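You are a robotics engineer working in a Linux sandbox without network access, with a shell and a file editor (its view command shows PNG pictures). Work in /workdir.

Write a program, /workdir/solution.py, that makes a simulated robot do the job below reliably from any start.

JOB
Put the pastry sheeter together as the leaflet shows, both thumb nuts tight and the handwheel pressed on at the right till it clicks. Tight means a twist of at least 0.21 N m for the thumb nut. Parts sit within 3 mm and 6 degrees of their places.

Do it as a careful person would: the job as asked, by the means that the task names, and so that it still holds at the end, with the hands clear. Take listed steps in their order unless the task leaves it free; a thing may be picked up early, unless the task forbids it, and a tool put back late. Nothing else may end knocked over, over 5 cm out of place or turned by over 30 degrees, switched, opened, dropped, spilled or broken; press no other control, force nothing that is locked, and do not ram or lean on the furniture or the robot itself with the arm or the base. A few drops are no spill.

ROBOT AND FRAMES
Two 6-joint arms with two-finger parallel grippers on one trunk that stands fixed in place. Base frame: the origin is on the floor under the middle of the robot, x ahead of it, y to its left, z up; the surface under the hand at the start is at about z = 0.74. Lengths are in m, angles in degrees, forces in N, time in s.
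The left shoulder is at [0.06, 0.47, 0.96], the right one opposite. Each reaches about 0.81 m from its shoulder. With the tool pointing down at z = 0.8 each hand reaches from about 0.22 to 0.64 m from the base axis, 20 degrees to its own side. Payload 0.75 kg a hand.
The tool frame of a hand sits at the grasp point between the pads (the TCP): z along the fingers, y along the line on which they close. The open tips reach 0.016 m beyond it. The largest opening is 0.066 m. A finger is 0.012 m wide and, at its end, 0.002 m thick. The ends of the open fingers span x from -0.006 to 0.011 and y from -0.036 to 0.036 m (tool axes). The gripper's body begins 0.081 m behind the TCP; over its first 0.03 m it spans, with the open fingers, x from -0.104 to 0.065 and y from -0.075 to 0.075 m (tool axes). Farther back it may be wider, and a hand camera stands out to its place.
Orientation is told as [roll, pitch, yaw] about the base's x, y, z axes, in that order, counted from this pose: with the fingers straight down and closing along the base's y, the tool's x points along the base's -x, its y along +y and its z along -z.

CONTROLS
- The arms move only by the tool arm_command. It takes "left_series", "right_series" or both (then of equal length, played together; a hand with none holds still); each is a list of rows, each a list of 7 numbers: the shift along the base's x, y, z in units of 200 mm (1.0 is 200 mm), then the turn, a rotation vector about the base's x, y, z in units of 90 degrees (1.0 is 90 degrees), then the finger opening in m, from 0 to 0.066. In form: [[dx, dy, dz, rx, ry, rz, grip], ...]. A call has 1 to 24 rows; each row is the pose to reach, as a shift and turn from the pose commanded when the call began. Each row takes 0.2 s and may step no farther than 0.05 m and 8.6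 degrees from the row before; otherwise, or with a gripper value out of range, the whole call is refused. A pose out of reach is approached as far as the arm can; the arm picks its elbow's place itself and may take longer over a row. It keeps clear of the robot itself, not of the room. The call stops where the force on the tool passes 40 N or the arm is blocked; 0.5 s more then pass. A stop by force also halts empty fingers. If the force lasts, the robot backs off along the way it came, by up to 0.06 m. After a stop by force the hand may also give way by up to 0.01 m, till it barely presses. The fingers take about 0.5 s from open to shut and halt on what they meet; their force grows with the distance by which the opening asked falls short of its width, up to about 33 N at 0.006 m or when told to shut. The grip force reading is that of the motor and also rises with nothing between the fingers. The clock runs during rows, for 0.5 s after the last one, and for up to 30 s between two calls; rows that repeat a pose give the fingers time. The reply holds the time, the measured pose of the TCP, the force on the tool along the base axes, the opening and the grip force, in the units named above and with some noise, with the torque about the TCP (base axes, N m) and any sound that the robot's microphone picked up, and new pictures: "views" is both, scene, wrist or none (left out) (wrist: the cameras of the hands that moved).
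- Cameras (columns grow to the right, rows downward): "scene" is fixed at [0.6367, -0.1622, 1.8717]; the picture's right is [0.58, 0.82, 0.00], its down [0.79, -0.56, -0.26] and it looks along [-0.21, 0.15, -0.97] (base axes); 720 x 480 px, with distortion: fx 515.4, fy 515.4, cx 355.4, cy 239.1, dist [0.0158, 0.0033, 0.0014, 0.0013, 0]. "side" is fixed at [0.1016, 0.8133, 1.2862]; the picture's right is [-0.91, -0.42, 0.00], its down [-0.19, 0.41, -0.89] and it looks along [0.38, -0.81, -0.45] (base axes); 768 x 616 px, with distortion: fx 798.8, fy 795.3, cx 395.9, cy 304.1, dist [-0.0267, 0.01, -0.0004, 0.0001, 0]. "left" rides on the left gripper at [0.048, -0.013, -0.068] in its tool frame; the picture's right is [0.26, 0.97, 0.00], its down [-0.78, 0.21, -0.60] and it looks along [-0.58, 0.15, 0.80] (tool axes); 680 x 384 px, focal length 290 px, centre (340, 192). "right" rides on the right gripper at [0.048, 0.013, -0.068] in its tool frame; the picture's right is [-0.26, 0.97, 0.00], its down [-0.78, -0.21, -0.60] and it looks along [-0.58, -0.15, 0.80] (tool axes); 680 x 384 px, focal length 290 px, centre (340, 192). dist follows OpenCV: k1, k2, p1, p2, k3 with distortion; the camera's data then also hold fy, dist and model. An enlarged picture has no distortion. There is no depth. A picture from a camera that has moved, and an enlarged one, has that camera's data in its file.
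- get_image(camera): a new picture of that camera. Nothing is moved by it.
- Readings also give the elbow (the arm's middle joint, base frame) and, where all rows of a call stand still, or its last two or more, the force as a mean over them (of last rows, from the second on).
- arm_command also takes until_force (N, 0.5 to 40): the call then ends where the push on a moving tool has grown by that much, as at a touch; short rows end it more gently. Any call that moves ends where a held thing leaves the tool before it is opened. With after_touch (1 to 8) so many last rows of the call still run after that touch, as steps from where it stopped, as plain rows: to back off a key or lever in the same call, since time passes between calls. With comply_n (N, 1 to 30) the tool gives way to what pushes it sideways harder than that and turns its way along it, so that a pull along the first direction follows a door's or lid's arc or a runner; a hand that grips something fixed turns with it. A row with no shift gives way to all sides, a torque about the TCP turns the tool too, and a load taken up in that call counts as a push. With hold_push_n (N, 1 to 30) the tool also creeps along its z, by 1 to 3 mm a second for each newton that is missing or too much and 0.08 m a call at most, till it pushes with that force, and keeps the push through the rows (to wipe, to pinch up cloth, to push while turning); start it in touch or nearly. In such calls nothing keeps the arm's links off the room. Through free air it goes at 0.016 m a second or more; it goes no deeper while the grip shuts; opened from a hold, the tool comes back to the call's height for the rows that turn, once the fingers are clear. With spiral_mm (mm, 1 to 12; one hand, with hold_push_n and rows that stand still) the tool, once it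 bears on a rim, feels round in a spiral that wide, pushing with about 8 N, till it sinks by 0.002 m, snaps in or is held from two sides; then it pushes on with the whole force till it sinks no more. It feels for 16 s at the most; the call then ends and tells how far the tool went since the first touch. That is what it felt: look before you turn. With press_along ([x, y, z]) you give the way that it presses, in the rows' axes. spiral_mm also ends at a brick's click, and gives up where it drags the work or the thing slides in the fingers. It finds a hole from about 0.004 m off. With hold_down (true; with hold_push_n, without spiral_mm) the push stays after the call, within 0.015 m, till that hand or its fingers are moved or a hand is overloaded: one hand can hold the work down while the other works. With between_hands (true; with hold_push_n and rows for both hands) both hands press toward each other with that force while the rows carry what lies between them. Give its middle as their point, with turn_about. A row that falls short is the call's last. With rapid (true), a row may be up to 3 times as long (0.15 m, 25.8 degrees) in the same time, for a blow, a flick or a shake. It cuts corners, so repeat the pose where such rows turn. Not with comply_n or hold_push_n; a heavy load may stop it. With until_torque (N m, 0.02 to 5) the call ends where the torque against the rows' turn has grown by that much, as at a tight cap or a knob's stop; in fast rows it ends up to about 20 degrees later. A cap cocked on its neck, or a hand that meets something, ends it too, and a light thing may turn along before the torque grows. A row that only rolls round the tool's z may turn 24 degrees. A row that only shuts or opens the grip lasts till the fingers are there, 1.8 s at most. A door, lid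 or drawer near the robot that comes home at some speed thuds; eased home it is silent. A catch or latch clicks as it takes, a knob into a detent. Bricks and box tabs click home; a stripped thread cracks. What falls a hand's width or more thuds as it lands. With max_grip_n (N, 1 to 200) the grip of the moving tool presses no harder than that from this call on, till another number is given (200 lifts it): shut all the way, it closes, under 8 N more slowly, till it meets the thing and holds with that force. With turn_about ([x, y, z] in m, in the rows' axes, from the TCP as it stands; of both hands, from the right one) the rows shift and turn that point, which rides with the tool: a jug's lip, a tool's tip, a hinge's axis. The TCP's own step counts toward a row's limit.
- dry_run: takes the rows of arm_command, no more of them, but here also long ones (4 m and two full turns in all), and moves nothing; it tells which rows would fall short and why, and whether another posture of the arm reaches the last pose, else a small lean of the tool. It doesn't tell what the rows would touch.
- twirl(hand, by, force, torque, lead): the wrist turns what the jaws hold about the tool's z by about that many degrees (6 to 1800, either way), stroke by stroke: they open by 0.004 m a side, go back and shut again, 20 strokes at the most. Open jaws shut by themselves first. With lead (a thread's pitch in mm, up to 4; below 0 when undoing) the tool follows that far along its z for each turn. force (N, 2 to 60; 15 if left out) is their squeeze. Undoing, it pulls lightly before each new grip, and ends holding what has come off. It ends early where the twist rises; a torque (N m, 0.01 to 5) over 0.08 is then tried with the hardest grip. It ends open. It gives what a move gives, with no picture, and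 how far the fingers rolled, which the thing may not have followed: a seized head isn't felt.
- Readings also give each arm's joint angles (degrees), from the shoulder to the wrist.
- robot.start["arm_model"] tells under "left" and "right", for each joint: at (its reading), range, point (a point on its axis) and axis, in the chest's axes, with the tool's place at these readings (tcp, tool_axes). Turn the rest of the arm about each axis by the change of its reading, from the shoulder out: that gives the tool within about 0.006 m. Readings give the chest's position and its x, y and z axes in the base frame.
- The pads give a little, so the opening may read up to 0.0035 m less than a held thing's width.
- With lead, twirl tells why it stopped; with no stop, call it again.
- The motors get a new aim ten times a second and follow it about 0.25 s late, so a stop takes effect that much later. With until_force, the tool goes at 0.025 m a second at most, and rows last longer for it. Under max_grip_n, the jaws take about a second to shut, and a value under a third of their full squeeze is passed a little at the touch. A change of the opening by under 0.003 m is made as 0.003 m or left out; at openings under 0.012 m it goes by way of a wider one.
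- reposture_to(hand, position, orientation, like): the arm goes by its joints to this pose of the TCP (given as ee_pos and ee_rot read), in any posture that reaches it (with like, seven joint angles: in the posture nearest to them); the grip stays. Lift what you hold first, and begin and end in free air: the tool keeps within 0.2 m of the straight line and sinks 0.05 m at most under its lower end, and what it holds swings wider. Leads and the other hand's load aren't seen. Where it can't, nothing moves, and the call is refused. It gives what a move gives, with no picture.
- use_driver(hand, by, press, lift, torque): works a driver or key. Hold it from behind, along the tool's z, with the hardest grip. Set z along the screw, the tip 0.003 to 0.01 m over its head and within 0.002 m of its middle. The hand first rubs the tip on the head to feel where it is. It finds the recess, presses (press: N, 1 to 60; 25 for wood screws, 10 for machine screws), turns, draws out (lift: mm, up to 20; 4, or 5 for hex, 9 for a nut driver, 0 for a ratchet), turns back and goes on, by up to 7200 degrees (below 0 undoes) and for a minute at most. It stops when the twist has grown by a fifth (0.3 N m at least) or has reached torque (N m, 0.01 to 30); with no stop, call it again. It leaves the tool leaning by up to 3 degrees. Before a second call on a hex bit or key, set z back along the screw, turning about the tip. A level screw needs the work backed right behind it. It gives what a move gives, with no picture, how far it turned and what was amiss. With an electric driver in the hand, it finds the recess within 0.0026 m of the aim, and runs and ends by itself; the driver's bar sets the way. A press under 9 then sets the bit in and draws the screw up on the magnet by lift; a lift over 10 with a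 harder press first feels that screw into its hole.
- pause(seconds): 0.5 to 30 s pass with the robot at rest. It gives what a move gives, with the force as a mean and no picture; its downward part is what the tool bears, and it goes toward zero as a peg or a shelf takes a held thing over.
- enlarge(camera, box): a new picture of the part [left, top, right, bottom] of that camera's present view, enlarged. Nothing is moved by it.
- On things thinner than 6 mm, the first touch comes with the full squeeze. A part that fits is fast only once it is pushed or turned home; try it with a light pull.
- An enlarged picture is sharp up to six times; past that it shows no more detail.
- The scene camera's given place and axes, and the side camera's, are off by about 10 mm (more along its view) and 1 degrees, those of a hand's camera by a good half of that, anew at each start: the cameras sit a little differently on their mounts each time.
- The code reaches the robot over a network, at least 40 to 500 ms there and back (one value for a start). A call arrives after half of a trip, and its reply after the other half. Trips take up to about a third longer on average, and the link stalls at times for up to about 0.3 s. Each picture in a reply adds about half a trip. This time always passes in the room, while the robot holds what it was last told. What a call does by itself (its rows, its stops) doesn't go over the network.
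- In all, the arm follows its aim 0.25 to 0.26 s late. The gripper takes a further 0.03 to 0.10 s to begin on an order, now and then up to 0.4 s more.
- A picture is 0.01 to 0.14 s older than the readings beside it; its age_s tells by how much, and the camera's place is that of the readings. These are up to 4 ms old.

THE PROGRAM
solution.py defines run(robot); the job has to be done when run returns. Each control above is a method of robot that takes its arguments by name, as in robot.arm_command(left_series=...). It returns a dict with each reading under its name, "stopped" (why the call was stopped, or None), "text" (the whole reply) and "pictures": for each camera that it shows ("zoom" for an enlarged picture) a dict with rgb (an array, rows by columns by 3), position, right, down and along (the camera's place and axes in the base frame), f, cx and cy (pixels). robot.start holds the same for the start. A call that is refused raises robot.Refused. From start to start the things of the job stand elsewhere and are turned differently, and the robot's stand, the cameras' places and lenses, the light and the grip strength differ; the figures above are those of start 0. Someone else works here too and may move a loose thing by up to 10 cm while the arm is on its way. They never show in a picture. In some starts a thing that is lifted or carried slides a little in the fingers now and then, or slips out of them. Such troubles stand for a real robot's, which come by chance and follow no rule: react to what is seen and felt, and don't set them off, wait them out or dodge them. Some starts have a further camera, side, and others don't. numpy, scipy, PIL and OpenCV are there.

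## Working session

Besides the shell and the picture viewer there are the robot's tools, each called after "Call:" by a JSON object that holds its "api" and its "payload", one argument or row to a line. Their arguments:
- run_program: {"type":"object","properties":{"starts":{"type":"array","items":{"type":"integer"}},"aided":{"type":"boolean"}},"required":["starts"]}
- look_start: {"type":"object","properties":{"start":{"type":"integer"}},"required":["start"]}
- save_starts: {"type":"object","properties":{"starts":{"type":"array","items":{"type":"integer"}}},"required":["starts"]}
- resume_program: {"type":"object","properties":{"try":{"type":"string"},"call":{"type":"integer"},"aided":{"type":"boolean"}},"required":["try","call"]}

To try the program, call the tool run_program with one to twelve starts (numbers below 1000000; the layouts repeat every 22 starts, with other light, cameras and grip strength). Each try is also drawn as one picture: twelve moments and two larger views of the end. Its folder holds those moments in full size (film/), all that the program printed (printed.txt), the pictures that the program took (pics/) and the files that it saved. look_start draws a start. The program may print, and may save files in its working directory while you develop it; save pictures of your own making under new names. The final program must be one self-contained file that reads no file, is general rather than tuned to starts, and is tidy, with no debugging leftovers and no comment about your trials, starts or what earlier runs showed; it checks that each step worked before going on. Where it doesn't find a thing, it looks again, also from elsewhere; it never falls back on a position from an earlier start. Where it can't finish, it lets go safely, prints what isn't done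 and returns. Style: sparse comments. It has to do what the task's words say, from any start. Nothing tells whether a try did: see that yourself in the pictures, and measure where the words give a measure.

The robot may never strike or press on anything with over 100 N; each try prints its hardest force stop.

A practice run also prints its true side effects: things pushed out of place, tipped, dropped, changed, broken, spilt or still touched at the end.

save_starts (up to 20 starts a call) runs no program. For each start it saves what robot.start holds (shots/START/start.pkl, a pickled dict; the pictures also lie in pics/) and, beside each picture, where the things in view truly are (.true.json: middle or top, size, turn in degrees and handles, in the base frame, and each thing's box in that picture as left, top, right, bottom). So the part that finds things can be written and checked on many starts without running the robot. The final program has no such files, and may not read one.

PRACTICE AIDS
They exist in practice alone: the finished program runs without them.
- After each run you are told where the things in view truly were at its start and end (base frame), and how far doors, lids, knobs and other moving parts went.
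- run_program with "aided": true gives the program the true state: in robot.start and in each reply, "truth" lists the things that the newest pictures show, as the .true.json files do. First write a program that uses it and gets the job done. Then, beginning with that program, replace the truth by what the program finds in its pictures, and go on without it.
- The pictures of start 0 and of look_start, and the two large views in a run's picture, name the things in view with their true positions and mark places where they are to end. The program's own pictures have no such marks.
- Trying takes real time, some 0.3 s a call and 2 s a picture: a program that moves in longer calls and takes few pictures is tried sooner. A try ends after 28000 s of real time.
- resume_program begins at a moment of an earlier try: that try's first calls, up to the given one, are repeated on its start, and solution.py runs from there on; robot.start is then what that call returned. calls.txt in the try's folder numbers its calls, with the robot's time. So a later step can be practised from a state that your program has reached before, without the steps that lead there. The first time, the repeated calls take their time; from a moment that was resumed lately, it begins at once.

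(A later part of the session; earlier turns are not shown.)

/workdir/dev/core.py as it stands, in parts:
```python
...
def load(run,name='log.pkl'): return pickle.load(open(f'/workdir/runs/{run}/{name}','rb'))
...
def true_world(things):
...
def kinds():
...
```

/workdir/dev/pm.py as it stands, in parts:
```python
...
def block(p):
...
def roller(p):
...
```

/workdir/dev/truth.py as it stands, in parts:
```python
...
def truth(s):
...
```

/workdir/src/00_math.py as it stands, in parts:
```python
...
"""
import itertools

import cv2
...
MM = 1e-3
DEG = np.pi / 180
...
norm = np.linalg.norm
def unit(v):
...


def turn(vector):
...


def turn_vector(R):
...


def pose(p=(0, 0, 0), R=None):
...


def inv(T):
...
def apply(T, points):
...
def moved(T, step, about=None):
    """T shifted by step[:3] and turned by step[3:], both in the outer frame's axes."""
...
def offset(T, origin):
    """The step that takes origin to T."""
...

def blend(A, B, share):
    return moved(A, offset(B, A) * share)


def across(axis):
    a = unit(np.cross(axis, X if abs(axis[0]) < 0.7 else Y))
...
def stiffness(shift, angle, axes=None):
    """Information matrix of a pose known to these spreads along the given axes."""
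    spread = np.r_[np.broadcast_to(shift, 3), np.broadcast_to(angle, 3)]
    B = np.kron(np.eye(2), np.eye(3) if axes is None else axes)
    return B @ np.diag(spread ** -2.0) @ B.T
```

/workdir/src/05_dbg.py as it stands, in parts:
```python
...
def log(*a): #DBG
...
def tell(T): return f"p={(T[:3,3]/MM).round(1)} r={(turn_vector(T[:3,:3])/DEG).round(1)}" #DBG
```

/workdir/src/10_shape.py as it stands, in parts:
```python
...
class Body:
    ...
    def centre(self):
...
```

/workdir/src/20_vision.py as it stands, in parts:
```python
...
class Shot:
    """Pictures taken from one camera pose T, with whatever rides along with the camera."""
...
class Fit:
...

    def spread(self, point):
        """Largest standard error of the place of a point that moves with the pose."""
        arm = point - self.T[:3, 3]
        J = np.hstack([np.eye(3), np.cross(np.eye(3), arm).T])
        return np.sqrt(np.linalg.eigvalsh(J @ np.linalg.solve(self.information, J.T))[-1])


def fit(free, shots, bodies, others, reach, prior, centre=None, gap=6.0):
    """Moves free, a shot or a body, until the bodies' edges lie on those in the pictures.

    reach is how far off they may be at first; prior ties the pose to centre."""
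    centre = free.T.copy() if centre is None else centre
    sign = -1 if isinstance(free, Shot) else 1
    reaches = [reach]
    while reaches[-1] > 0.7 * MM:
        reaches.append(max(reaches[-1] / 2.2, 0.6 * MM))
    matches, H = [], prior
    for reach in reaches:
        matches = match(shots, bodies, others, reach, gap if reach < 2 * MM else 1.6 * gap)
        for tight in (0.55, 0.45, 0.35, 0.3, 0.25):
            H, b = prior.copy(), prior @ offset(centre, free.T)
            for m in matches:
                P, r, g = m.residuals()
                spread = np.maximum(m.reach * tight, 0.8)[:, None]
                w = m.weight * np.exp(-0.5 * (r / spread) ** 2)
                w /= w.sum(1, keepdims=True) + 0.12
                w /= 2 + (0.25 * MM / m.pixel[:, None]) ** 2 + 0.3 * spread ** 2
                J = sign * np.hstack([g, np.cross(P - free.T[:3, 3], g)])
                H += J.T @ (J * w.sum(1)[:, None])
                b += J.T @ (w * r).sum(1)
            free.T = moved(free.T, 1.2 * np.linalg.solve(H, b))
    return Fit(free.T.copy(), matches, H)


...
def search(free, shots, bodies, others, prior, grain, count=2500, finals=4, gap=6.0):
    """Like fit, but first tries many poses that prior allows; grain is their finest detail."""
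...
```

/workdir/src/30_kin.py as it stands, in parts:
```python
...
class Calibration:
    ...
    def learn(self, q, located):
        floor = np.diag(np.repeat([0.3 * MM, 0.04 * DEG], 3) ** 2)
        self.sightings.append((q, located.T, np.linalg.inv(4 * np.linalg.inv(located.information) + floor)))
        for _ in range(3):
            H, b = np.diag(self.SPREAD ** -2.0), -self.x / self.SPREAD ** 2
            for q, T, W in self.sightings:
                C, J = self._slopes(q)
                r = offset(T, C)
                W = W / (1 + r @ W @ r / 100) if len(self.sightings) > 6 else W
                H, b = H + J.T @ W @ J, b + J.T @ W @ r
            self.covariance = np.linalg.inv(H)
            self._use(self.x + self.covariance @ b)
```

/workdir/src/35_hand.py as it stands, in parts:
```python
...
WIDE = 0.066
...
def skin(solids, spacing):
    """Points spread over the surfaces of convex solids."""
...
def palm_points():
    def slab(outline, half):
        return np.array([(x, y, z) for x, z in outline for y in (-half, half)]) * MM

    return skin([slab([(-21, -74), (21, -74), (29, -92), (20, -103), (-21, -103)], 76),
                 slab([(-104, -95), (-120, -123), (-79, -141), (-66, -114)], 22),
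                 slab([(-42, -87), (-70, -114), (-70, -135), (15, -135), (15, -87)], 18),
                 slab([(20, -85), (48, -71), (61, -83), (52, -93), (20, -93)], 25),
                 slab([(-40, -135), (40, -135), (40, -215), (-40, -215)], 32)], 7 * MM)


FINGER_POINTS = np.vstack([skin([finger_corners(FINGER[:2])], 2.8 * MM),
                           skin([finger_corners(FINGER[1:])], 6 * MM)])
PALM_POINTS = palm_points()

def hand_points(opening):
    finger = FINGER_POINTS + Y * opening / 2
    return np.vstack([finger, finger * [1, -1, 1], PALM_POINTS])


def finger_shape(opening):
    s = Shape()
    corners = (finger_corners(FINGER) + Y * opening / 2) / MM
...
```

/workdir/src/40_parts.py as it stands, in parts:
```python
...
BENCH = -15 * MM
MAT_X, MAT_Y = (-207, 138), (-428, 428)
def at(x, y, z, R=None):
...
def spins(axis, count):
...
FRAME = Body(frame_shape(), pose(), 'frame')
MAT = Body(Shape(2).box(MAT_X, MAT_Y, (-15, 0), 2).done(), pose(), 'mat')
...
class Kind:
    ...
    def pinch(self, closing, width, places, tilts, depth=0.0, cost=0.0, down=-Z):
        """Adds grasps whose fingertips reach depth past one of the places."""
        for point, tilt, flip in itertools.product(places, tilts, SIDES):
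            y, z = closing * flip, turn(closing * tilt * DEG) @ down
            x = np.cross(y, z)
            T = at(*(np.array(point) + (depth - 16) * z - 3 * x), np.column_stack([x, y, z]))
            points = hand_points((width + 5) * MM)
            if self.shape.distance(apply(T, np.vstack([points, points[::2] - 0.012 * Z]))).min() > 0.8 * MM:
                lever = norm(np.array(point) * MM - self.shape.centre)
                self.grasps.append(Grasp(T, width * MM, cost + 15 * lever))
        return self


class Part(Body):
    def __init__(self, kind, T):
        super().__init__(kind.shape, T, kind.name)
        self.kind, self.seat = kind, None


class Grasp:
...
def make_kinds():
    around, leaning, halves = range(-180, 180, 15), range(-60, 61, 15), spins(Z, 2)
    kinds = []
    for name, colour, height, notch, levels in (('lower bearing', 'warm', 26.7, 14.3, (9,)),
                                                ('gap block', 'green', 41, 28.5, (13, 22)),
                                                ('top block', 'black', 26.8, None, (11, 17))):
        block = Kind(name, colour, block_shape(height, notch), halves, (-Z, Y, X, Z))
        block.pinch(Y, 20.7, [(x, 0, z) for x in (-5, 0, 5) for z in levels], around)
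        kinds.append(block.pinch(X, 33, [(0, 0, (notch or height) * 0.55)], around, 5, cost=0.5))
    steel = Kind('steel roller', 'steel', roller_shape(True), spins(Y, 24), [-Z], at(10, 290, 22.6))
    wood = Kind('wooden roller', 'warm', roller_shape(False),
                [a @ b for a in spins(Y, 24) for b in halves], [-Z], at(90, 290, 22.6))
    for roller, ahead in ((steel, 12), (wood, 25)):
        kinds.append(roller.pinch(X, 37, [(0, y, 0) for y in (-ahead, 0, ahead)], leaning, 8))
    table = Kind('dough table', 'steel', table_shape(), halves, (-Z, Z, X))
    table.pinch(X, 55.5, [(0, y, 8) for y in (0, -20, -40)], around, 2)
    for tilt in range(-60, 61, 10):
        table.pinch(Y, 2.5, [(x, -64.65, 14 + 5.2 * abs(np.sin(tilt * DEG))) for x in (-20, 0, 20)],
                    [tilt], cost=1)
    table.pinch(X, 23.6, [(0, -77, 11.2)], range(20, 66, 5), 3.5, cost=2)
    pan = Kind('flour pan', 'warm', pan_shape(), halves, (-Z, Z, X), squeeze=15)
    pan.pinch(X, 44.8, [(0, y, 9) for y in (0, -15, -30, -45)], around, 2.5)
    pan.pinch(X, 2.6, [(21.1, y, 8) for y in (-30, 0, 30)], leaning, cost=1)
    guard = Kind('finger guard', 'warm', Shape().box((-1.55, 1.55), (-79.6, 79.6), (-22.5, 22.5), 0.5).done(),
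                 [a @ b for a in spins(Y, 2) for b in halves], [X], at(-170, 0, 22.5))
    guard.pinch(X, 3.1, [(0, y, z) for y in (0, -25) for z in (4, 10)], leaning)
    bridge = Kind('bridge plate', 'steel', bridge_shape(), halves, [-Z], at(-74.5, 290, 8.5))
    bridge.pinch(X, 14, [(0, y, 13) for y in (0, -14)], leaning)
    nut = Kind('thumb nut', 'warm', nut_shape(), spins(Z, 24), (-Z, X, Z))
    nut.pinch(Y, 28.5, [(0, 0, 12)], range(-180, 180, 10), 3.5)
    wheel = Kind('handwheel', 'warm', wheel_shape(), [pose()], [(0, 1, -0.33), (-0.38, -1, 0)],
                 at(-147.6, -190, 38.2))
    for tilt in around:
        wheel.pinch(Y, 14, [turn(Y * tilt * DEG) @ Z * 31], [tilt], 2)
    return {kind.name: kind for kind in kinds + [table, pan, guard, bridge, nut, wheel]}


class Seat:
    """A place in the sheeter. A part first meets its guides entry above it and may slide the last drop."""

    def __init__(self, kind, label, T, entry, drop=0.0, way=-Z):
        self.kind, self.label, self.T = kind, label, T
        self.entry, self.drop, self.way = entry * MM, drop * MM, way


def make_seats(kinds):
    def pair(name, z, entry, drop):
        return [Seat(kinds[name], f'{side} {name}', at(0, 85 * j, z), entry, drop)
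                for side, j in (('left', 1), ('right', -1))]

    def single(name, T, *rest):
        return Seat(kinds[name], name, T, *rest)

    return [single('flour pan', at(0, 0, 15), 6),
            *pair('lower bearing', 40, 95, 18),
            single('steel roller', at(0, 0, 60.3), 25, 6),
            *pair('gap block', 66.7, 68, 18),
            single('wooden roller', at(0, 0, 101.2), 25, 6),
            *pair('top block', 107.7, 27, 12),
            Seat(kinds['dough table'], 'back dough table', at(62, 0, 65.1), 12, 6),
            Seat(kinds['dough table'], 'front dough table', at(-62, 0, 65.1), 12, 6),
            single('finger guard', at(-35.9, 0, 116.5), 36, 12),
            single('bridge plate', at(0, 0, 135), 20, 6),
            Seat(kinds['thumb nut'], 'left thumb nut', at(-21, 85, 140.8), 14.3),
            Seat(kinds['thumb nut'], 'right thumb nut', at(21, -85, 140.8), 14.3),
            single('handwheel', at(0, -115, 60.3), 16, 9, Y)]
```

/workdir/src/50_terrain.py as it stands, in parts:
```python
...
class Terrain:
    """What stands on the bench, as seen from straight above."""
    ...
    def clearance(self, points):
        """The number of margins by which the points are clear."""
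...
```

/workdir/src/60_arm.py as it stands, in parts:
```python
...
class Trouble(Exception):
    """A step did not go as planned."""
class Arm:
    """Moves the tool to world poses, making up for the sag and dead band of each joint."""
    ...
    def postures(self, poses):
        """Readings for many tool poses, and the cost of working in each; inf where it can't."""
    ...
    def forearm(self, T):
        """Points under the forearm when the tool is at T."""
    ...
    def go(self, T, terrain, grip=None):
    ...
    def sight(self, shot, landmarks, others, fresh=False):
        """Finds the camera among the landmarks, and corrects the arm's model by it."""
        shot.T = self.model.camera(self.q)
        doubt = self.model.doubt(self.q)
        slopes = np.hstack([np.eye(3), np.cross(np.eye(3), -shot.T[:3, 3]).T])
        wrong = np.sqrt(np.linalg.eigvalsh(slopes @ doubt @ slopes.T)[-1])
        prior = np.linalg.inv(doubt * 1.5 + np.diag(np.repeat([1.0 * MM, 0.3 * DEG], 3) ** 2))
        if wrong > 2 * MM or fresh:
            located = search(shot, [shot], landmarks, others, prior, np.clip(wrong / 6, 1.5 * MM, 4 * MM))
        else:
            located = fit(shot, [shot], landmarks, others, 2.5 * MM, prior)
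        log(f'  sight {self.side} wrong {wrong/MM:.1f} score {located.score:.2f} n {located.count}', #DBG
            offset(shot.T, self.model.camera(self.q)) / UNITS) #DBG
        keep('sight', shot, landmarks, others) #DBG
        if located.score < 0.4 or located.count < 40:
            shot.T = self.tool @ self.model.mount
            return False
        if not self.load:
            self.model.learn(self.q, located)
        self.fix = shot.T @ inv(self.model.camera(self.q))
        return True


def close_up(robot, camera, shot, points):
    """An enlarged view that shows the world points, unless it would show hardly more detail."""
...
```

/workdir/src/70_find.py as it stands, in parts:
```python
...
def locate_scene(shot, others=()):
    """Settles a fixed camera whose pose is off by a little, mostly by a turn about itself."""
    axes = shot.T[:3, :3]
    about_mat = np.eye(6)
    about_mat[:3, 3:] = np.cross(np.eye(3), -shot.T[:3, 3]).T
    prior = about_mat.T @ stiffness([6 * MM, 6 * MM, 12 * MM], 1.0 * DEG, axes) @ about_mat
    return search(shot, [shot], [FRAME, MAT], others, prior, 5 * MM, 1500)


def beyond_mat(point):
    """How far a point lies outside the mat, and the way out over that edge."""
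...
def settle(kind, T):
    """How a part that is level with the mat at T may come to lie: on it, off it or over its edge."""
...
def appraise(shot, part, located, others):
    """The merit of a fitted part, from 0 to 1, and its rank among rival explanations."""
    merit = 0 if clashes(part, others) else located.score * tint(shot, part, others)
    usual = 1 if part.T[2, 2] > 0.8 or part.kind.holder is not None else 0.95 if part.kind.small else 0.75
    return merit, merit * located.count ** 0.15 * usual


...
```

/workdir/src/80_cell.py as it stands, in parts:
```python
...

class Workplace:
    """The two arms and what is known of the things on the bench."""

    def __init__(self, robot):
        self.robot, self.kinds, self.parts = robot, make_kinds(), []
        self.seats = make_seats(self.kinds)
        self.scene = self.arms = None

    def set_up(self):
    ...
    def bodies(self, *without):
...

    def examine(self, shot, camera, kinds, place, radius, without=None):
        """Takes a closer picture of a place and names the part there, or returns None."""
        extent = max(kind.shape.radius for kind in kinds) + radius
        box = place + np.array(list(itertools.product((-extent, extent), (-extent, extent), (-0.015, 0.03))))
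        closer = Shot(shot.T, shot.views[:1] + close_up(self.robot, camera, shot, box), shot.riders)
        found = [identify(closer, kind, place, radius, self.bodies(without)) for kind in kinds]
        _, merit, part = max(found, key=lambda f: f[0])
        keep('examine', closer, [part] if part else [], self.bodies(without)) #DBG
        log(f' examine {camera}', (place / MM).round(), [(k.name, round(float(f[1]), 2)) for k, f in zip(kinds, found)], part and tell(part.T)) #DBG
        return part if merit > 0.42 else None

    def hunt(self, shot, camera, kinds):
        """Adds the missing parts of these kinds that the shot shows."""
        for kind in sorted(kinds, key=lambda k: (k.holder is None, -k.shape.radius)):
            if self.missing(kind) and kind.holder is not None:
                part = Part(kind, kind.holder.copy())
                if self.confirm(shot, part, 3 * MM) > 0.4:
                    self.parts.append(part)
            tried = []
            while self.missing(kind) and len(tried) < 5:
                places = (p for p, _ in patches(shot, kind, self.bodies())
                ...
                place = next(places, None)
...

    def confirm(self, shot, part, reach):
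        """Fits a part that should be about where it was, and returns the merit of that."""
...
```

```bash
cd /workdir && python3 - <<'EOF'
p='/workdir/src/00_math.py'; s=open(p).read()
s=s.replace('''    return B @ np.diag(spread ** -2.0) @ B.T
''','''    return B @ np.diag(spread ** -2.0) @ B.T


def lever(T, point):
    """Maps a step of the pose T to the same step taken about point."""
    A = np.eye(6)
    A[:3, 3:] = np.cross(np.eye(3), point - T[:3, 3]).T
    return A


def hinged(T, point, information):
    """The information about the pose T, given that about its steps taken about point."""
    return lever(T, point).T @ information @ lever(T, point)
''')
s=s.replace("import itertools\n","import functools\nimport itertools\n")
s=s.replace('''def blend(A, B, share):
    return moved(A, offset(B, A) * share)


''','')
open(p,'w').write(s)
p='/workdir/src/20_vision.py'; s=open(p).read()
a=s.index("    def spread(self, point):"); b=s.index("def fit(free")
s=s[:a].rstrip()+"\n\n\n"+s[b:]
open(p,'w').write(s)
p='/workdir/src/60_arm.py'; s=open(p).read()
s=s.replace("slopes = np.hstack([np.eye(3), np.cross(np.eye(3), -shot.T[:3, 3]).T])","slopes = lever(shot.T, np.zeros(3))[:3]")
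open(p,'w').write(s)
p='/workdir/src/70_find.py'; s=open(p).read()
a=s.index("    axes = shot.T[:3, :3]\n    about_mat"); b=s.index("    return search(shot, [shot], [FRAME, MAT]")
s=s[:a]+"    prior = hinged(shot.T, np.zeros(3), stiffness([6 * MM, 6 * MM, 12 * MM], 1.0 * DEG, shot.T[:3, :3]))\n"+s[b:]
s=s.replace("""    return merit, merit * located.count ** 0.15 * usual
""","""    floating = beyond_mat(part.centre)[0] > 2.5 * MM and apply(part.T, part.shape.vertices)[:, 2].min() > -6 * MM
    return merit, merit * located.count ** 0.15 * usual * (0.88 if floating else 1)
""")
open(p,'w').write(s)
p='/workdir/src/35_hand.py'; s=open(p).read()
s=s.replace('''def hand_points(opening):
    finger = FINGER_POINTS + Y * opening / 2
    return np.vstack([finger, finger * [1, -1, 1], PALM_POINTS])
''','''def hand_points(opening):
    finger = FINGER_POINTS + Y * opening / 2
    return np.vstack([finger, finger * [1, -1, 1], PALM_POINTS])


HAND_CORNERS = hand_points(0.02)[ConvexHull(hand_points(0.02)).vertices]
''').replace("], 7 * MM)","], 9 * MM)")
open(p,'w').write(s)
p='/workdir/src/40_parts.py'; s=open(p).read()
a=s.index("class Seat:")
s=s[:a]+'''class Seat:
    """A place in the sheeter.

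    A part goes in along way, meets its guides entry before the end and may slide the last drop."""

    def __init__(self, kind, label, T, entry, drop=0.0, way=-Z, turns=None):
        self.kind, self.label, self.T = kind, label, T
        self.entry, self.drop, self.way = entry * MM, drop * MM, way
        self.turns = kind.twins if turns is None else np.array(turns)


'''+s[s.index("def make_seats"):]
s=s.replace("16, 9, Y)]","16, 9, Y, spins(Y, 24))]")
s=s.replace("""                lever = norm(np.array(point) * MM - self.shape.centre)
                self.grasps.append(Grasp(T, width * MM, cost + 15 * lever))""","""                self.grasps.append(Grasp(T, width * MM, cost + 15 * norm(np.array(point) * MM - self.shape.centre)))""")
open(p,'w').write(s)
p='/workdir/src/80_cell.py'; s=open(p).read()
s=s.replace("return part if merit > 0.42 else None","return part if merit > 0.5 else None")
s=s.replace("""        extent = max(kind.shape.radius for kind in kinds) + radius
        box = place + np.array(list(itertools.product((-extent, extent), (-extent, extent), (-0.015, 0.03))))
        closer = Shot(shot.T, shot.views[:1] + close_up(self.robot, camera, shot, box), shot.riders)
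""","""        closer = self.closer(shot, camera, around(place, max(kind.shape.radius for kind in kinds) + radius))
""")
s=s.replace("""    def examine(self""","""    def closer(self, shot, camera, points):
        return Shot(shot.T, shot.views[:1] + close_up(self.robot, camera, shot, points), shot.riders)

    def examine(self""")
s=s.replace("""                if self.confirm(shot, part, 3 * MM) > 0.4:
""","""                if self.confirm(self.closer(shot, camera, apply(part.T, part.shape.vertices)), part, 3 * MM) > 0.4:
""")
s=s.replace("""class Workplace:""","""def around(place, extent):
    return place + np.array(list(itertools.product((-extent, extent), (-extent, extent), (-0.015, 0.02))))


class Workplace:""")
open(p,'w').write(s)
EOF
cat > src/85_plan.py <<'EOF'
# ---------------------------------------------------------------- choosing grasps

HOVER, REGRASP = 0.045, 7.0
CRAMPED = [np.inf, 5, 1.2, 0.2, 0]


def backed_off(tools):
    """Tool poses drawn back from a grasp, half along the fingers and half upwards."""
    tools = np.array(tools)
    tools[..., :3, 3] += HOVER * unit(Z - tools[..., :3, 2])
    return tools


def room(terrain, T, width):
    """How cramped the open hand is at T and on its way there, and the opening that suits."""
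    out = backed_off(T)[:3, 3] - T[:3, 3]
    best = np.inf, 0
    for spare, penalty in ((13 * MM, 0), (6 * MM, 0.7)):
        opening = min(width + spare, WIDE)
        if best[0] > penalty:
            hand = apply(T, hand_points(opening))
            level = terrain.clearance(np.vstack([hand, hand[::2] + 0.25 * out, hand[1::2] + 0.6 * out]))
            if level and terrain.clearance(hand[::2] + out) > 2:
                best = min(best, (CRAMPED[level] + penalty, opening))
    return best


class Station:
    """A pose of a part, and what it costs each arm to hold it there by each grasp.

    The costs leave out the obstacles until refine has been called."""

    def __init__(self, T, turns, grasps, arms, seat=None, askew=0.8):
        self.grasps, self.arms, self.seat, self.exact = grasps, arms, seat, False
        poses = T @ turns
        tools = poses[:, None] @ np.array([g.T for g in grasps])
        twin, self.index = np.nonzero((tools[..., 2, 2] < -0.25) & (np.abs(tools[..., 2, 1]) < askew))
        tools = tools[twin, self.index]
        floor = 0 if T[2, 3] > 0 and beyond_mat(T[:3, 3])[0] < -0.05 else BENCH
        above = (tools[:, 2, :3] @ HAND_CORNERS.T).min(1) + tools[:, 2, 3] > floor
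        self.poses, self.tools, self.index = poses[twin[above]], tools[above], self.index[above]
        stops = [self.tools, backed_off(self.tools)]
        if seat:
            stops[1] = pose(-seat.way * (seat.entry + 0.012)) @ self.tools
            if seat.kind.name == 'thumb nut':
                stops += [T @ pose(R=turn(Z * a * DEG)) @ inv(T) @ self.tools for a in (-20, 20)]
        self.strain = np.full((len(arms), len(self.tools)), np.inf)
        if len(self.tools):
            lean = (np.arccos(np.clip(-self.tools[:, 2, 2], -1, 1)) / (45 * DEG)) ** 2
            for i, arm in enumerate(arms):
                self.strain[i] = arm.postures(np.vstack(stops))[1].reshape(len(stops), -1).max(0)
            self.strain = self.strain * (1 if seat else 0.6) + 0.4 * lean
        self.openings, self.releases = np.zeros((2, len(self.tools)))
        self._tabulate()

    def _tabulate(self):
        self.costs = np.full((len(self.arms), len(self.grasps)), np.inf)
        for costs, strain in zip(self.costs, self.strain):
            np.minimum.at(costs, self.index, strain)

    def refine(self, terrain):
        rises = np.unique(np.array([0.1, 0.5, 1]) * self.seat.drop) if self.seat else [0]
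        for k in np.flatnonzero(np.isfinite(self.strain).any(0)):
            best = np.inf
            for rise in rises:
                if best > 100 * rise:
                    T = moved(self.tools[k], -self.seat.way * rise) if rise else self.tools[k]
                    cost, opening = room(terrain, T, self.grasps[self.index[k]].width)
                    if cost + 100 * rise < best:
                        best, self.openings[k], self.releases[k] = cost + 100 * rise, opening, rise
            for strain, arm in zip(self.strain, self.arms):
                strain[k] += best if terrain.clearance(arm.forearm(self.tools[k])) == 4 else np.inf
        self.exact = True
        self._tabulate()
        return self

    def hold(self, arm, grasp):
        k = np.where(self.index == grasp, self.strain[arm], np.inf).argmin()
        return Hold(self.poses[k], self.openings[k], self.releases[k], self.seat)


class Hold:
    """Where a part is taken or left, how wide the fingers open there, and how early they let go."""

    def __init__(self, T, opening, release, seat):
        self.T, self.opening, self.release, self.seat = T, opening, release, seat


class Move:
    def __init__(self, arm, grasp, start, end, cost):
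        self.arm, self.grasp, self.start, self.end, self.cost = arm, grasp, start, end, cost


def set_down_poses(place, part):
    """Poses in which the part can be left on free stretches of the mat, where both arms get near."""
    kind, terrain = part.kind, Terrain(place.bodies(part))
    shoulders = np.array([apply(arm.model.base, arm.chain.points[1])[:2] for arm in place.arms])
    ring = np.array([turn(Z * a)[0] for a in np.arange(20) * np.pi / 10])
    rated = []
    for x, y in itertools.product(np.arange(-0.185, 0.12, 0.015), np.arange(-0.39, 0.4, 0.02)):
        free = [terrain.clearance([x, y, 0] + np.vstack([r * ring, r * ring / 2])) == 4 for r in (0.018, 0.035, 0.06)]
        if free[0]:
            far = norm(shoulders - [x, y], axis=1)
            rated.append((far.max() - 0.04 * sum(free), np.abs(far - 0.5).min() - 0.05 * sum(free), x, y))
    spots = []
    for key, most in ((0, 11 if kind.small else 22), (1, 15 if kind.small else 28)):
        for *_, x, y in sorted(rated, key=lambda r: r[key]):
            if len(spots) < most and all(np.hypot(x - a, y - b) > (0.04, 0.12)[key] for a, b in spots):
                spots.append((x, y))
    rests = kind.rests[:3] if kind.small else kind.rests[:1] if part.T[2, 2] > 0.5 else kind.rests[::2]
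    headings = [h for rest in rests for h in kind.headings(rest, 12)]
    for (x, y), heading in itertools.product(spots, headings):
        T = pose([x, y, 0]) @ heading
        points = apply(T, kind.skin[::2])
        low, high = points[:, :2].min(0) / MM - 6, points[:, :2].max(0) / MM + 6
        overhang = 0 if kind.small else 25
        if (low > np.array([MAT_X[0], MAT_Y[0]]) - overhang).all() and (high < np.array([MAT_X[1], MAT_Y[1]]) + overhang).all() \
                and terrain.clearance(points * [1, 1, 0]) == 4:
            yield T


def plan(place, part, seat, holder=None):
    """The next move that brings the part towards its seat, by way of the mat if need be.

    With a holder the part is in that arm's hand already."""
    kind, arms, terrain = part.kind, place.arms, place.terrain(part)
    grasps = kind.grasps + ([Grasp(inv(holder.load.T), holder.width, 0)] if holder else [])
    grip = np.array([g.cost for g in grasps])
    goal = Station(seat.T, seat.turns, grasps, arms, seat).refine(terrain)
    if holder:
        start, first = None, np.full(goal.costs.shape, np.inf)
        first[arms.index(holder), -1] = 0
    else:
        start = Station(part.T, kind.twins, grasps, arms).refine(terrain)
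        first = start.costs + grip + np.array([[part.failures.get((arm.side, g), 0) for g in grasps] for arm in arms])
    spots = []
    if (first + goal.costs).min() > first.min() + (grip + goal.costs).min() + REGRASP and np.isfinite(first).any():
        spots = [Station(T, kind.twins, grasps, arms, askew=0.2) for T in set_down_poses(place, part)]
    while True:
        tables = np.array([s.costs for s in spots] + [np.full(first.shape, np.inf)])
        to_go, lying = [goal.costs], []
        for _ in range(2):
            lying.append((tables + grip + to_go[-1]).min((1, 2)) + REGRASP)
            to_go.append(np.minimum(to_go[-1], (tables + lying[-1][:, None, None]).min(0)))
        total = first + to_go[-1]
        if np.isinf(total.min()):
            raise Trouble(f'no grasp takes the {kind.name} to its place')
        arm, grasp = held = np.unravel_index(total.argmin(), total.shape)
        route = []
        for k in (1, 0):
            if to_go[k + 1][held] < to_go[k][held]:
                spot = (tables[:, held[0], held[1]] + lying[k]).argmin()
                route.append(spots[spot])
                held = np.unravel_index((tables[spot] + grip + to_go[k]).argmin(), total.shape)
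        if all(s.exact for s in route):
            move = Move(arms[arm], grasps[grasp], start and start.hold(arm, grasp), (route + [goal])[0].hold(arm, grasp), total.min())
            log(f' plan {seat.label}: {move.arm.side} g{grasp} w{move.grasp.width/MM:.0f} cost {move.cost:.1f} via {len(route)}', #DBG
                'tilt', [round(np.degrees(np.arccos(-(h.T @ move.grasp.T)[2, 2]))) for h in (move.start, move.end) if h], #DBG
                f'open {move.end.opening/MM:.0f} rel {move.end.release/MM:.0f}', tell(move.end.T) if route else '') #DBG
            return move
        for spot in route:
            if not spot.exact:
                spot.refine(terrain)


EOF
sed -i 's/        self.kind, self.seat = kind, None/        self.kind, self.seat, self.failures = kind, None, {}/' src/40_parts.py
cat > dev/t_plan.py <<'EOF'
from core import *
K=kinds()
class Stub:
    def __init__(s,st): s.start=st
def world(s):
    st=start(s); tr=truth(s); W=true_world(tr); w=Workplace.__new__(Workplace)
    w.kinds=K; w.seats=make_seats(K); w.parts=[]; w.arms=[Arm(Stub(st),side,inv(W)) for side in('left','right')]
    for t in tr:
        k=K[t['name']]; c=apply(inv(W),t['centre']); yaw=(t['yaw']-90)*DEG-turn_vector(W[:3,:3])[2]
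        if k.holder is not None: T=k.holder
        else:
            h=t['foot_top_z'][1]-t['foot_top_z'][0]; r=0
            if t['tilt']>150: r=2
            elif t['tilt']>40: r=1 if (h<0.023 or 'nut' in k.name) else 2
            T=pose(c*[1,1,0],turn(Z*yaw))@k.rests[r]
            T=min(settle(k,T),key=lambda T:abs(apply(T,k.shape.centre)[2]-c[2]))
        w.parts.append(Part(k,T))
    return w
if __name__=='__main__':
  for s in map(int,sys.argv[1:]):
    w=world(s); out=[]; t0=time.time()
    for seat in w.seats:
        loose=[p for p in w.parts if p.kind is seat.kind and not p.seat]; part=max(loose,key=lambda p:p.centre[1]); txt=''
        try:
            for i in range(4):
                m=plan(w,part,seat); part.T=m.end.T
                if i==0: c=m.cost
                txt+=m.arm.side[0].upper()
                if m.end.seat: break
            txt+=f'{c:.0f}/{np.degrees(np.arccos(-(m.end.T@m.grasp.T)[2,2])):.0f}'
        except Trouble as e: txt+='FAIL'
        part.T=seat.T; part.seat=seat; out.append(txt)
    print(s,' '.join(out),f'{time.time()-t0:.0f}s',flush=True)
EOF
cd dev; export OMP_NUM_THREADS=1; python3 t_plan.py 0 1 2 3 > o1.txt 2>&1 & python3 t_plan.py 4 5 14 17 > o2.txt 2>&1; wait; cat o1.txt o2.txt
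```

```text
0 R10/30 L1/45 LR9/30 L1/33 L1/30 LR8/15 L1/33 L1/30 LR8/15 R6/20 R2/0 R1/30 L3/60 R2/40 R1/20 R3/45 37s
1 FAIL FAIL LR11/45 L1/33 L1/45 LR10/60 L1/33 L1/30 R6/30 RL26/55 R3/20 L1/45 L2/45 RL8/20 FAIL R3/45 57s
2 FAIL L1/45 LR10/30 L1/47 L1/30 R2/45 L1/41 L1/30 LR9/30 R8/65 R2/10 R1/30 L2/60 R2/50 R1/30 R3/45 28s
3 R2/0 R2/45 LR9/30 L4/47 L1/60 R1/15 L5/47 L2/60 R1/15 R3/10 R2/0 R0/15 LR7/30 R1/40 R0/10 R3/45 24s
4 R2/0 FAIL LR9/30 LR10/47 R2/45 R1/15 L3/41 R1/15 R0/0 R3/10 R2/0 R0/0 R1/45 R1/20 R1/20 R6/45 48s
5 R8/15 L1/45 LR9/30 L1/33 L1/15 LR8/15 L1/33 L1/15 LR8/15 R8/65 R3/40 R1/30 L1/30 R1/40 R1/20 R3/45 31s
14 R2/0 LR9/30 RR14/30 RR14/0 LR8/15 R1/15 FAIL LR8/15 R3/30 R2/0 R2/0 R0/0 R2/45 R1/30 FAIL R4/45 48s
17 R5/15 FAIL LR10/30 L1/33 L1/30 R2/0 L1/33 L1/30 R1/0 R4/20 R2/0 R1/15 L2/45 R1/40 R4/40 R3/45 29s
```

```bash
cd /workdir/dev; cat > t_plan2.py <<'EOF'
from t_plan import *
def desc(st,kind):
    for a in range(2):
        ok=np.flatnonzero(np.isfinite(st.costs[a])); ok=ok[np.argsort(st.costs[a][ok])]
        print('   ','LR'[a],len(ok),[(int(g),round(kind.grasps[g].width/MM),tuple(np.round(kind.grasps[g].T[:3,2],1).tolist()),round(float(st.costs[a][g]),1)) for g in ok[:4]])
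for a in sys.argv[1:]:
    s,i=map(int,a.split(':')); w=world(s)
    for seat in w.seats[:i+1]:
        part=max([p for p in w.parts if p.kind is seat.kind and not p.seat],key=lambda p:p.centre[1])
        if seat is not w.seats[i]: part.T=seat.T; part.seat=seat
    k=part.kind; te=w.terrain(part); print(a,seat.label,tell(part.T),len(k.grasps),'shoulders',[(apply(x.model.base,x.chain.points[1])/MM).round() for x in w.arms])
    for nm,st in(('start',Station(part.T,k.twins,k.grasps,w.arms)),('goal',Station(seat.T,seat.turns,k.grasps,w.arms,seat))):
        print('  ',nm,'reachable',np.isfinite(st.costs).sum(1)); desc(st.refine(te),k)
EOF
OMP_NUM_THREADS=1 python3 t_plan2.py 1:0 2:0 4:1 14:6 14:14
```

```text
1:0 flour pan p=[ -81. -330.    0.] r=[  -0.   -0. -180.] 221 shoulders [array([-495.,  425.,  205.]), array([-495., -515.,  205.])]
   start reachable [  0 106]
    L 0 []
    R 106 [(24, 45, (0.0, 0.0, -1.0), 0.2), (25, 45, (0.0, 0.0, -1.0), 0.2), (71, 45, (0.0, 0.0, -1.0), 0.2), (70, 45, (0.0, 0.0, -1.0), 0.2)]
   goal reachable [51  2]
    L 0 []
    R 0 []
2:0 flour pan p=[ -68.3 -420.7    0. ] r=[ 0.  0. -4.] 221 shoulders [array([-479.,  480.,  205.]), array([-446., -459.,  205.])]
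   start reachable [  0 106]
    L 0 []
    R 106 [(150, 45, (0.0, 0.0, -1.0), 0.0), (149, 45, (0.0, 0.0, -1.0), 0.0), (111, 45, (0.0, 0.0, -1.0), 0.0), (110, 45, (0.0, 0.0, -1.0), 0.0)]
   goal reachable [31 70]
    L 0 []
    R 0 []
4:1 left lower bearing p=[-35.5 451.4  -4.7] r=[-82.7  42.1 -42.1] 192 shoulders [array([-308.,  651.,  205.]), array([-439., -280.,  205.])]
   start reachable [32  0]
    L 18 [(161, 33, (0.0, -0.9, -0.5), 1.4), (176, 33, (0.0, 0.9, -0.5), 1.4), (163, 33, (0.0, -0.7, -0.7), 1.6), (162, 33, (0.0, -0.7, -0.7), 1.6)]
    R 0 []
   goal reachable [26 80]
    L 12 [(18, 21, (0.7, 0.0, -0.7), 4.4), (127, 21, (-0.7, 0.0, -0.7), 4.4), (126, 21, (-0.7, 0.0, -0.7), 4.5), (19, 21, (0.7, 0.0, -0.7), 4.5)]
    R 48 [(19, 21, (0.7, 0.0, -0.7), 0.8), (18, 21, (0.7, 0.0, -0.7), 0.8), (30, 21, (-0.7, 0.0, -0.7), 0.8), (66, 21, (0.7, 0.0, -0.7), 0.8)]
14:6 wooden roller p=[ 90.  290.   22.6] r=[0. 0. 0.] 48 shoulders [array([-584.,  556.,  205.]), array([-356., -356.,  205.])]
   start reachable [18  0]
    L 0 []
    R 0 []
   goal reachable [ 0 48]
    L 0 []
    R 38 [(7, 37, (0.0, 0.0, -1.0), 0.1), (6, 37, (0.0, 0.0, -1.0), 0.1), (23, 37, (0.0, 0.0, -1.0), 0.1), (24, 37, (0.0, 0.0, -1.0), 0.1)]
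14:14 right thumb nut p=[-195.5 -480.4    3. ] r=[-173.9   46.6    0. ] 72 shoulders [array([-584.,  556.,  205.]), array([-356., -356.,  205.])]
   start reachable [ 0 14]
    L 0 []
    R 6 [(1, 28, (0.0, 0.0, 1.0), 5.6), (0, 28, (0.0, 0.0, 1.0), 5.6), (3, 28, (0.2, 0.0, 1.0), 6.9), (70, 28, (-0.2, 0.0, 1.0), 6.9)]
   goal reachable [ 0 30]
    L 0 []
    R 30 [(37, 28, (0.0, 0.0, -1.0), 0.2), (36, 28, (0.0, 0.0, -1.0), 0.2), (35, 28, (0.2, 0.0, -1.0), 0.2), (34, 28, (0.2, 0.0, -1.0), 0.2)]
```

```bash
cd /workdir && python3 - <<'EOF'
p='/workdir/src/40_parts.py'; s=open(p).read()
s=s.replace("kinds.append(block.pinch(X, 33, [(0, 0, (notch or height) * 0.55)], around, 5, cost=0.5))","kinds.append(block.pinch(X, 33.9, [(0, 9, height * share) for share in (0.45, 0.7)], around, 3.5, cost=0.5))")
s=s.replace("        kinds.append(roller.pinch(X, 37, [(0, y, 0) for y in (-ahead, 0, ahead)], leaning, 8))","""        places = [(0, y, 0) for y in (-ahead, 0, ahead)]
        kinds.append(roller.pinch(X, 37, places, leaning, 8).pinch(X, 37.5, places, leaning, 4, cost=1))""")
s=s.replace("nut.pinch(Y, 28.5, [(0, 0, 12)], range(-180, 180, 10), 3.5)","nut.pinch(Y, 28.5, [(0, 0, 12)], range(-70, 71, 10), 3.5)\n    nut.pinch(Y, 28.5, [(0, 0, 9)], range(-180, 180, 10), 3, cost=0.5)")
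s=s.replace("""        self.turns = kind.twins if turns is None else np.array(turns)
""","""        self.turns = kind.twins if turns is None else np.array(turns)

    def awkwardness(self, poses):
        \"\"\"The cost of letting the part go in poses that lean away from the seat's.\"\"\"
        axis = self.T[:3, :3].T @ self.way
        upright = self.kind.holder is None
        return upright * (np.arccos(np.minimum(poses[:, :3, :3] @ axis @ self.way, 1)) / (7 * DEG)) ** 2
""")
s=s.replace("""    return [single('flour pan', at(0, 0, 15), 6),""","""    rocked = [moved(pose(), np.r_[0, 0, 0, Y * a * DEG], np.sign(a) * 22.4 * MM * X) for a in (0, -7, 7, -14, 14)]
    return [single('flour pan', at(0, 0, 15), 6, 0, -Z, [r @ t for r in rocked for t in spins(Z, 2)]),""")
open(p,'w').write(s)
p='/workdir/src/85_plan.py'; s=open(p).read()
s=s.replace("self.strain = self.strain * (1 if seat else 0.6) + 0.4 * lean","self.strain = self.strain * (1 if seat else 0.6) + 0.4 * lean + (seat.awkwardness(self.poses) if seat else 0)")
s=s.replace("for _ in range(2):\n            lying","for _ in range(3):\n            lying").replace("for k in (1, 0):","for k in (2, 1, 0):")
open(p,'w').write(s)
EOF
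cd dev; export OMP_NUM_THREADS=1; python3 t_plan.py 1 2 6 7 8 9 10 11 12 13 > o1.txt 2>&1 & python3 t_plan.py 4 14 15 16 17 18 19 20 21 > o2.txt 2>&1; wait; cat o1.txt o2.txt
```

```text
1 RLL27/20 LL11/45 LR11/45 L1/33 L1/45 LR10/60 L1/33 L1/30 R6/30 RL26/55 R3/20 L1/45 L2/45 RL8/20 RR12/40 R3/45 53s
2 R7/20 L1/45 LR10/30 L1/47 L1/30 R2/45 L1/41 L1/30 LR9/30 R8/65 R2/10 R1/30 L2/60 R2/50 R1/30 R3/45 32s
6 R3/17 L2/30 LR9/30 L1/33 L1/15 R3/45 L0/21 L1/15 R1/15 R5/20 R2/0 R1/30 L1/30 R1/40 R1/20 R3/45 30s
7 R2/7 L1/45 R1/30 L1/47 L2/60 R2/45 L1/33 L2/30 R1/15 R3/10 R2/0 R0/15 L1/45 R1/30 R1/30 R3/45 20s
8 R11/20 LL14/30 R3/45 L1/47 L1/30 LR8/30 L1/41 L1/30 R1/30 R8/65 R2/10 R1/30 L2/60 R2/50 R1/30 R3/45 27s
9 R16/33 LL11/30 LR9/30 L1/33 L1/30 LR8/30 L1/33 L1/15 LR10/30 R10/65 RR12/10 L1/30 L1/45 R2/50 R1/30 R3/45 43s
10 RL13/7 L6/15 LR9/30 L0/15 L1/45 L4/45 L0/21 L2/45 R3/30 R9/65 R4/40 L0/15 L0/30 R3/50 R1/30 R3/45 31s
11 R7/17 L2/45 LR9/30 L1/47 L1/30 R1/30 L1/33 L2/30 LR8/15 R8/65 R2/0 R1/30 L2/45 R2/50 R1/20 R3/45 26s
12 R1/7 LR9/45 LR9/15 LR7/0 R2/30 R1/15 L4/52 R1/15 R0/0 R2/10 R3/20 R0/0 R1/45 R1/10 R0/10 R7/45 38s
13 R8/20 L1/45 L4/45 L0/21 L1/15 L4/45 L0/21 L1/15 L3/60 R7/65 R2/10 L0/15 L0/30 R2/50 R2/40 R3/45 28s
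4 R1/7 LR10/45 LR9/30 LR10/47 R2/45 R1/15 L3/41 R1/15 R0/0 R3/10 R2/0 R0/0 R1/45 R1/20 R1/20 R6/45 42s
14 R2/0 LR9/45 LR10/30 RR14/0 LR8/15 R1/15 LR13/15 LR8/15 R3/30 R2/0 R2/0 R0/0 R2/45 R1/30 RR11/50 R4/45 41s
15 R2/7 L1/45 R2/15 L3/47 L3/45 LR7/0 L1/41 LL11/30 LR8/15 R4/20 R2/0 R0/15 L2/45 R1/30 R1/20 R3/45 35s
16 R8/20 L6/45 L3/45 L0/15 L0/0 R1/30 L0/15 L2/45 L3/45 R8/65 R2/10 L0/15 L0/15 R2/50 R1/30 R3/45 22s
17 R3/17 LL10/30 LR9/30 L1/33 L1/30 R2/0 L1/33 L1/30 R1/0 R4/20 R2/0 R1/15 L2/45 R1/40 R4/40 R3/45 27s
18 R14/33 L1/45 LR10/30 L2/47 LL10/45 R1/30 L3/45 L2/30 R2/15 R7/65 R2/10 R1/30 LR10/45 R4/60 R1/30 R3/45 27s
19 R5/17 L3/45 R7/60 L6/47 LL10/45 LR8/15 L5/47 L4/45 LR8/15 RR20/20 R2/0 R1/30 LR8/45 R1/40 R1/20 R3/45 23s
20 R2/0 LR9/45 LR9/30 FAIL R1/30 R0/0 L10/52 R3/45 LR8/0 R2/10 R2/10 R0/0 LR7/15 R1/40 R1/30 R3/45 25s
21 R2/7 L6/45 R2/30 FAIL L3/60 R0/15 L5/52 R3/30 R1/15 R4/20 R2/40 R0/15 LR7/30 R1/30 R1/20 R3/45 19s
```

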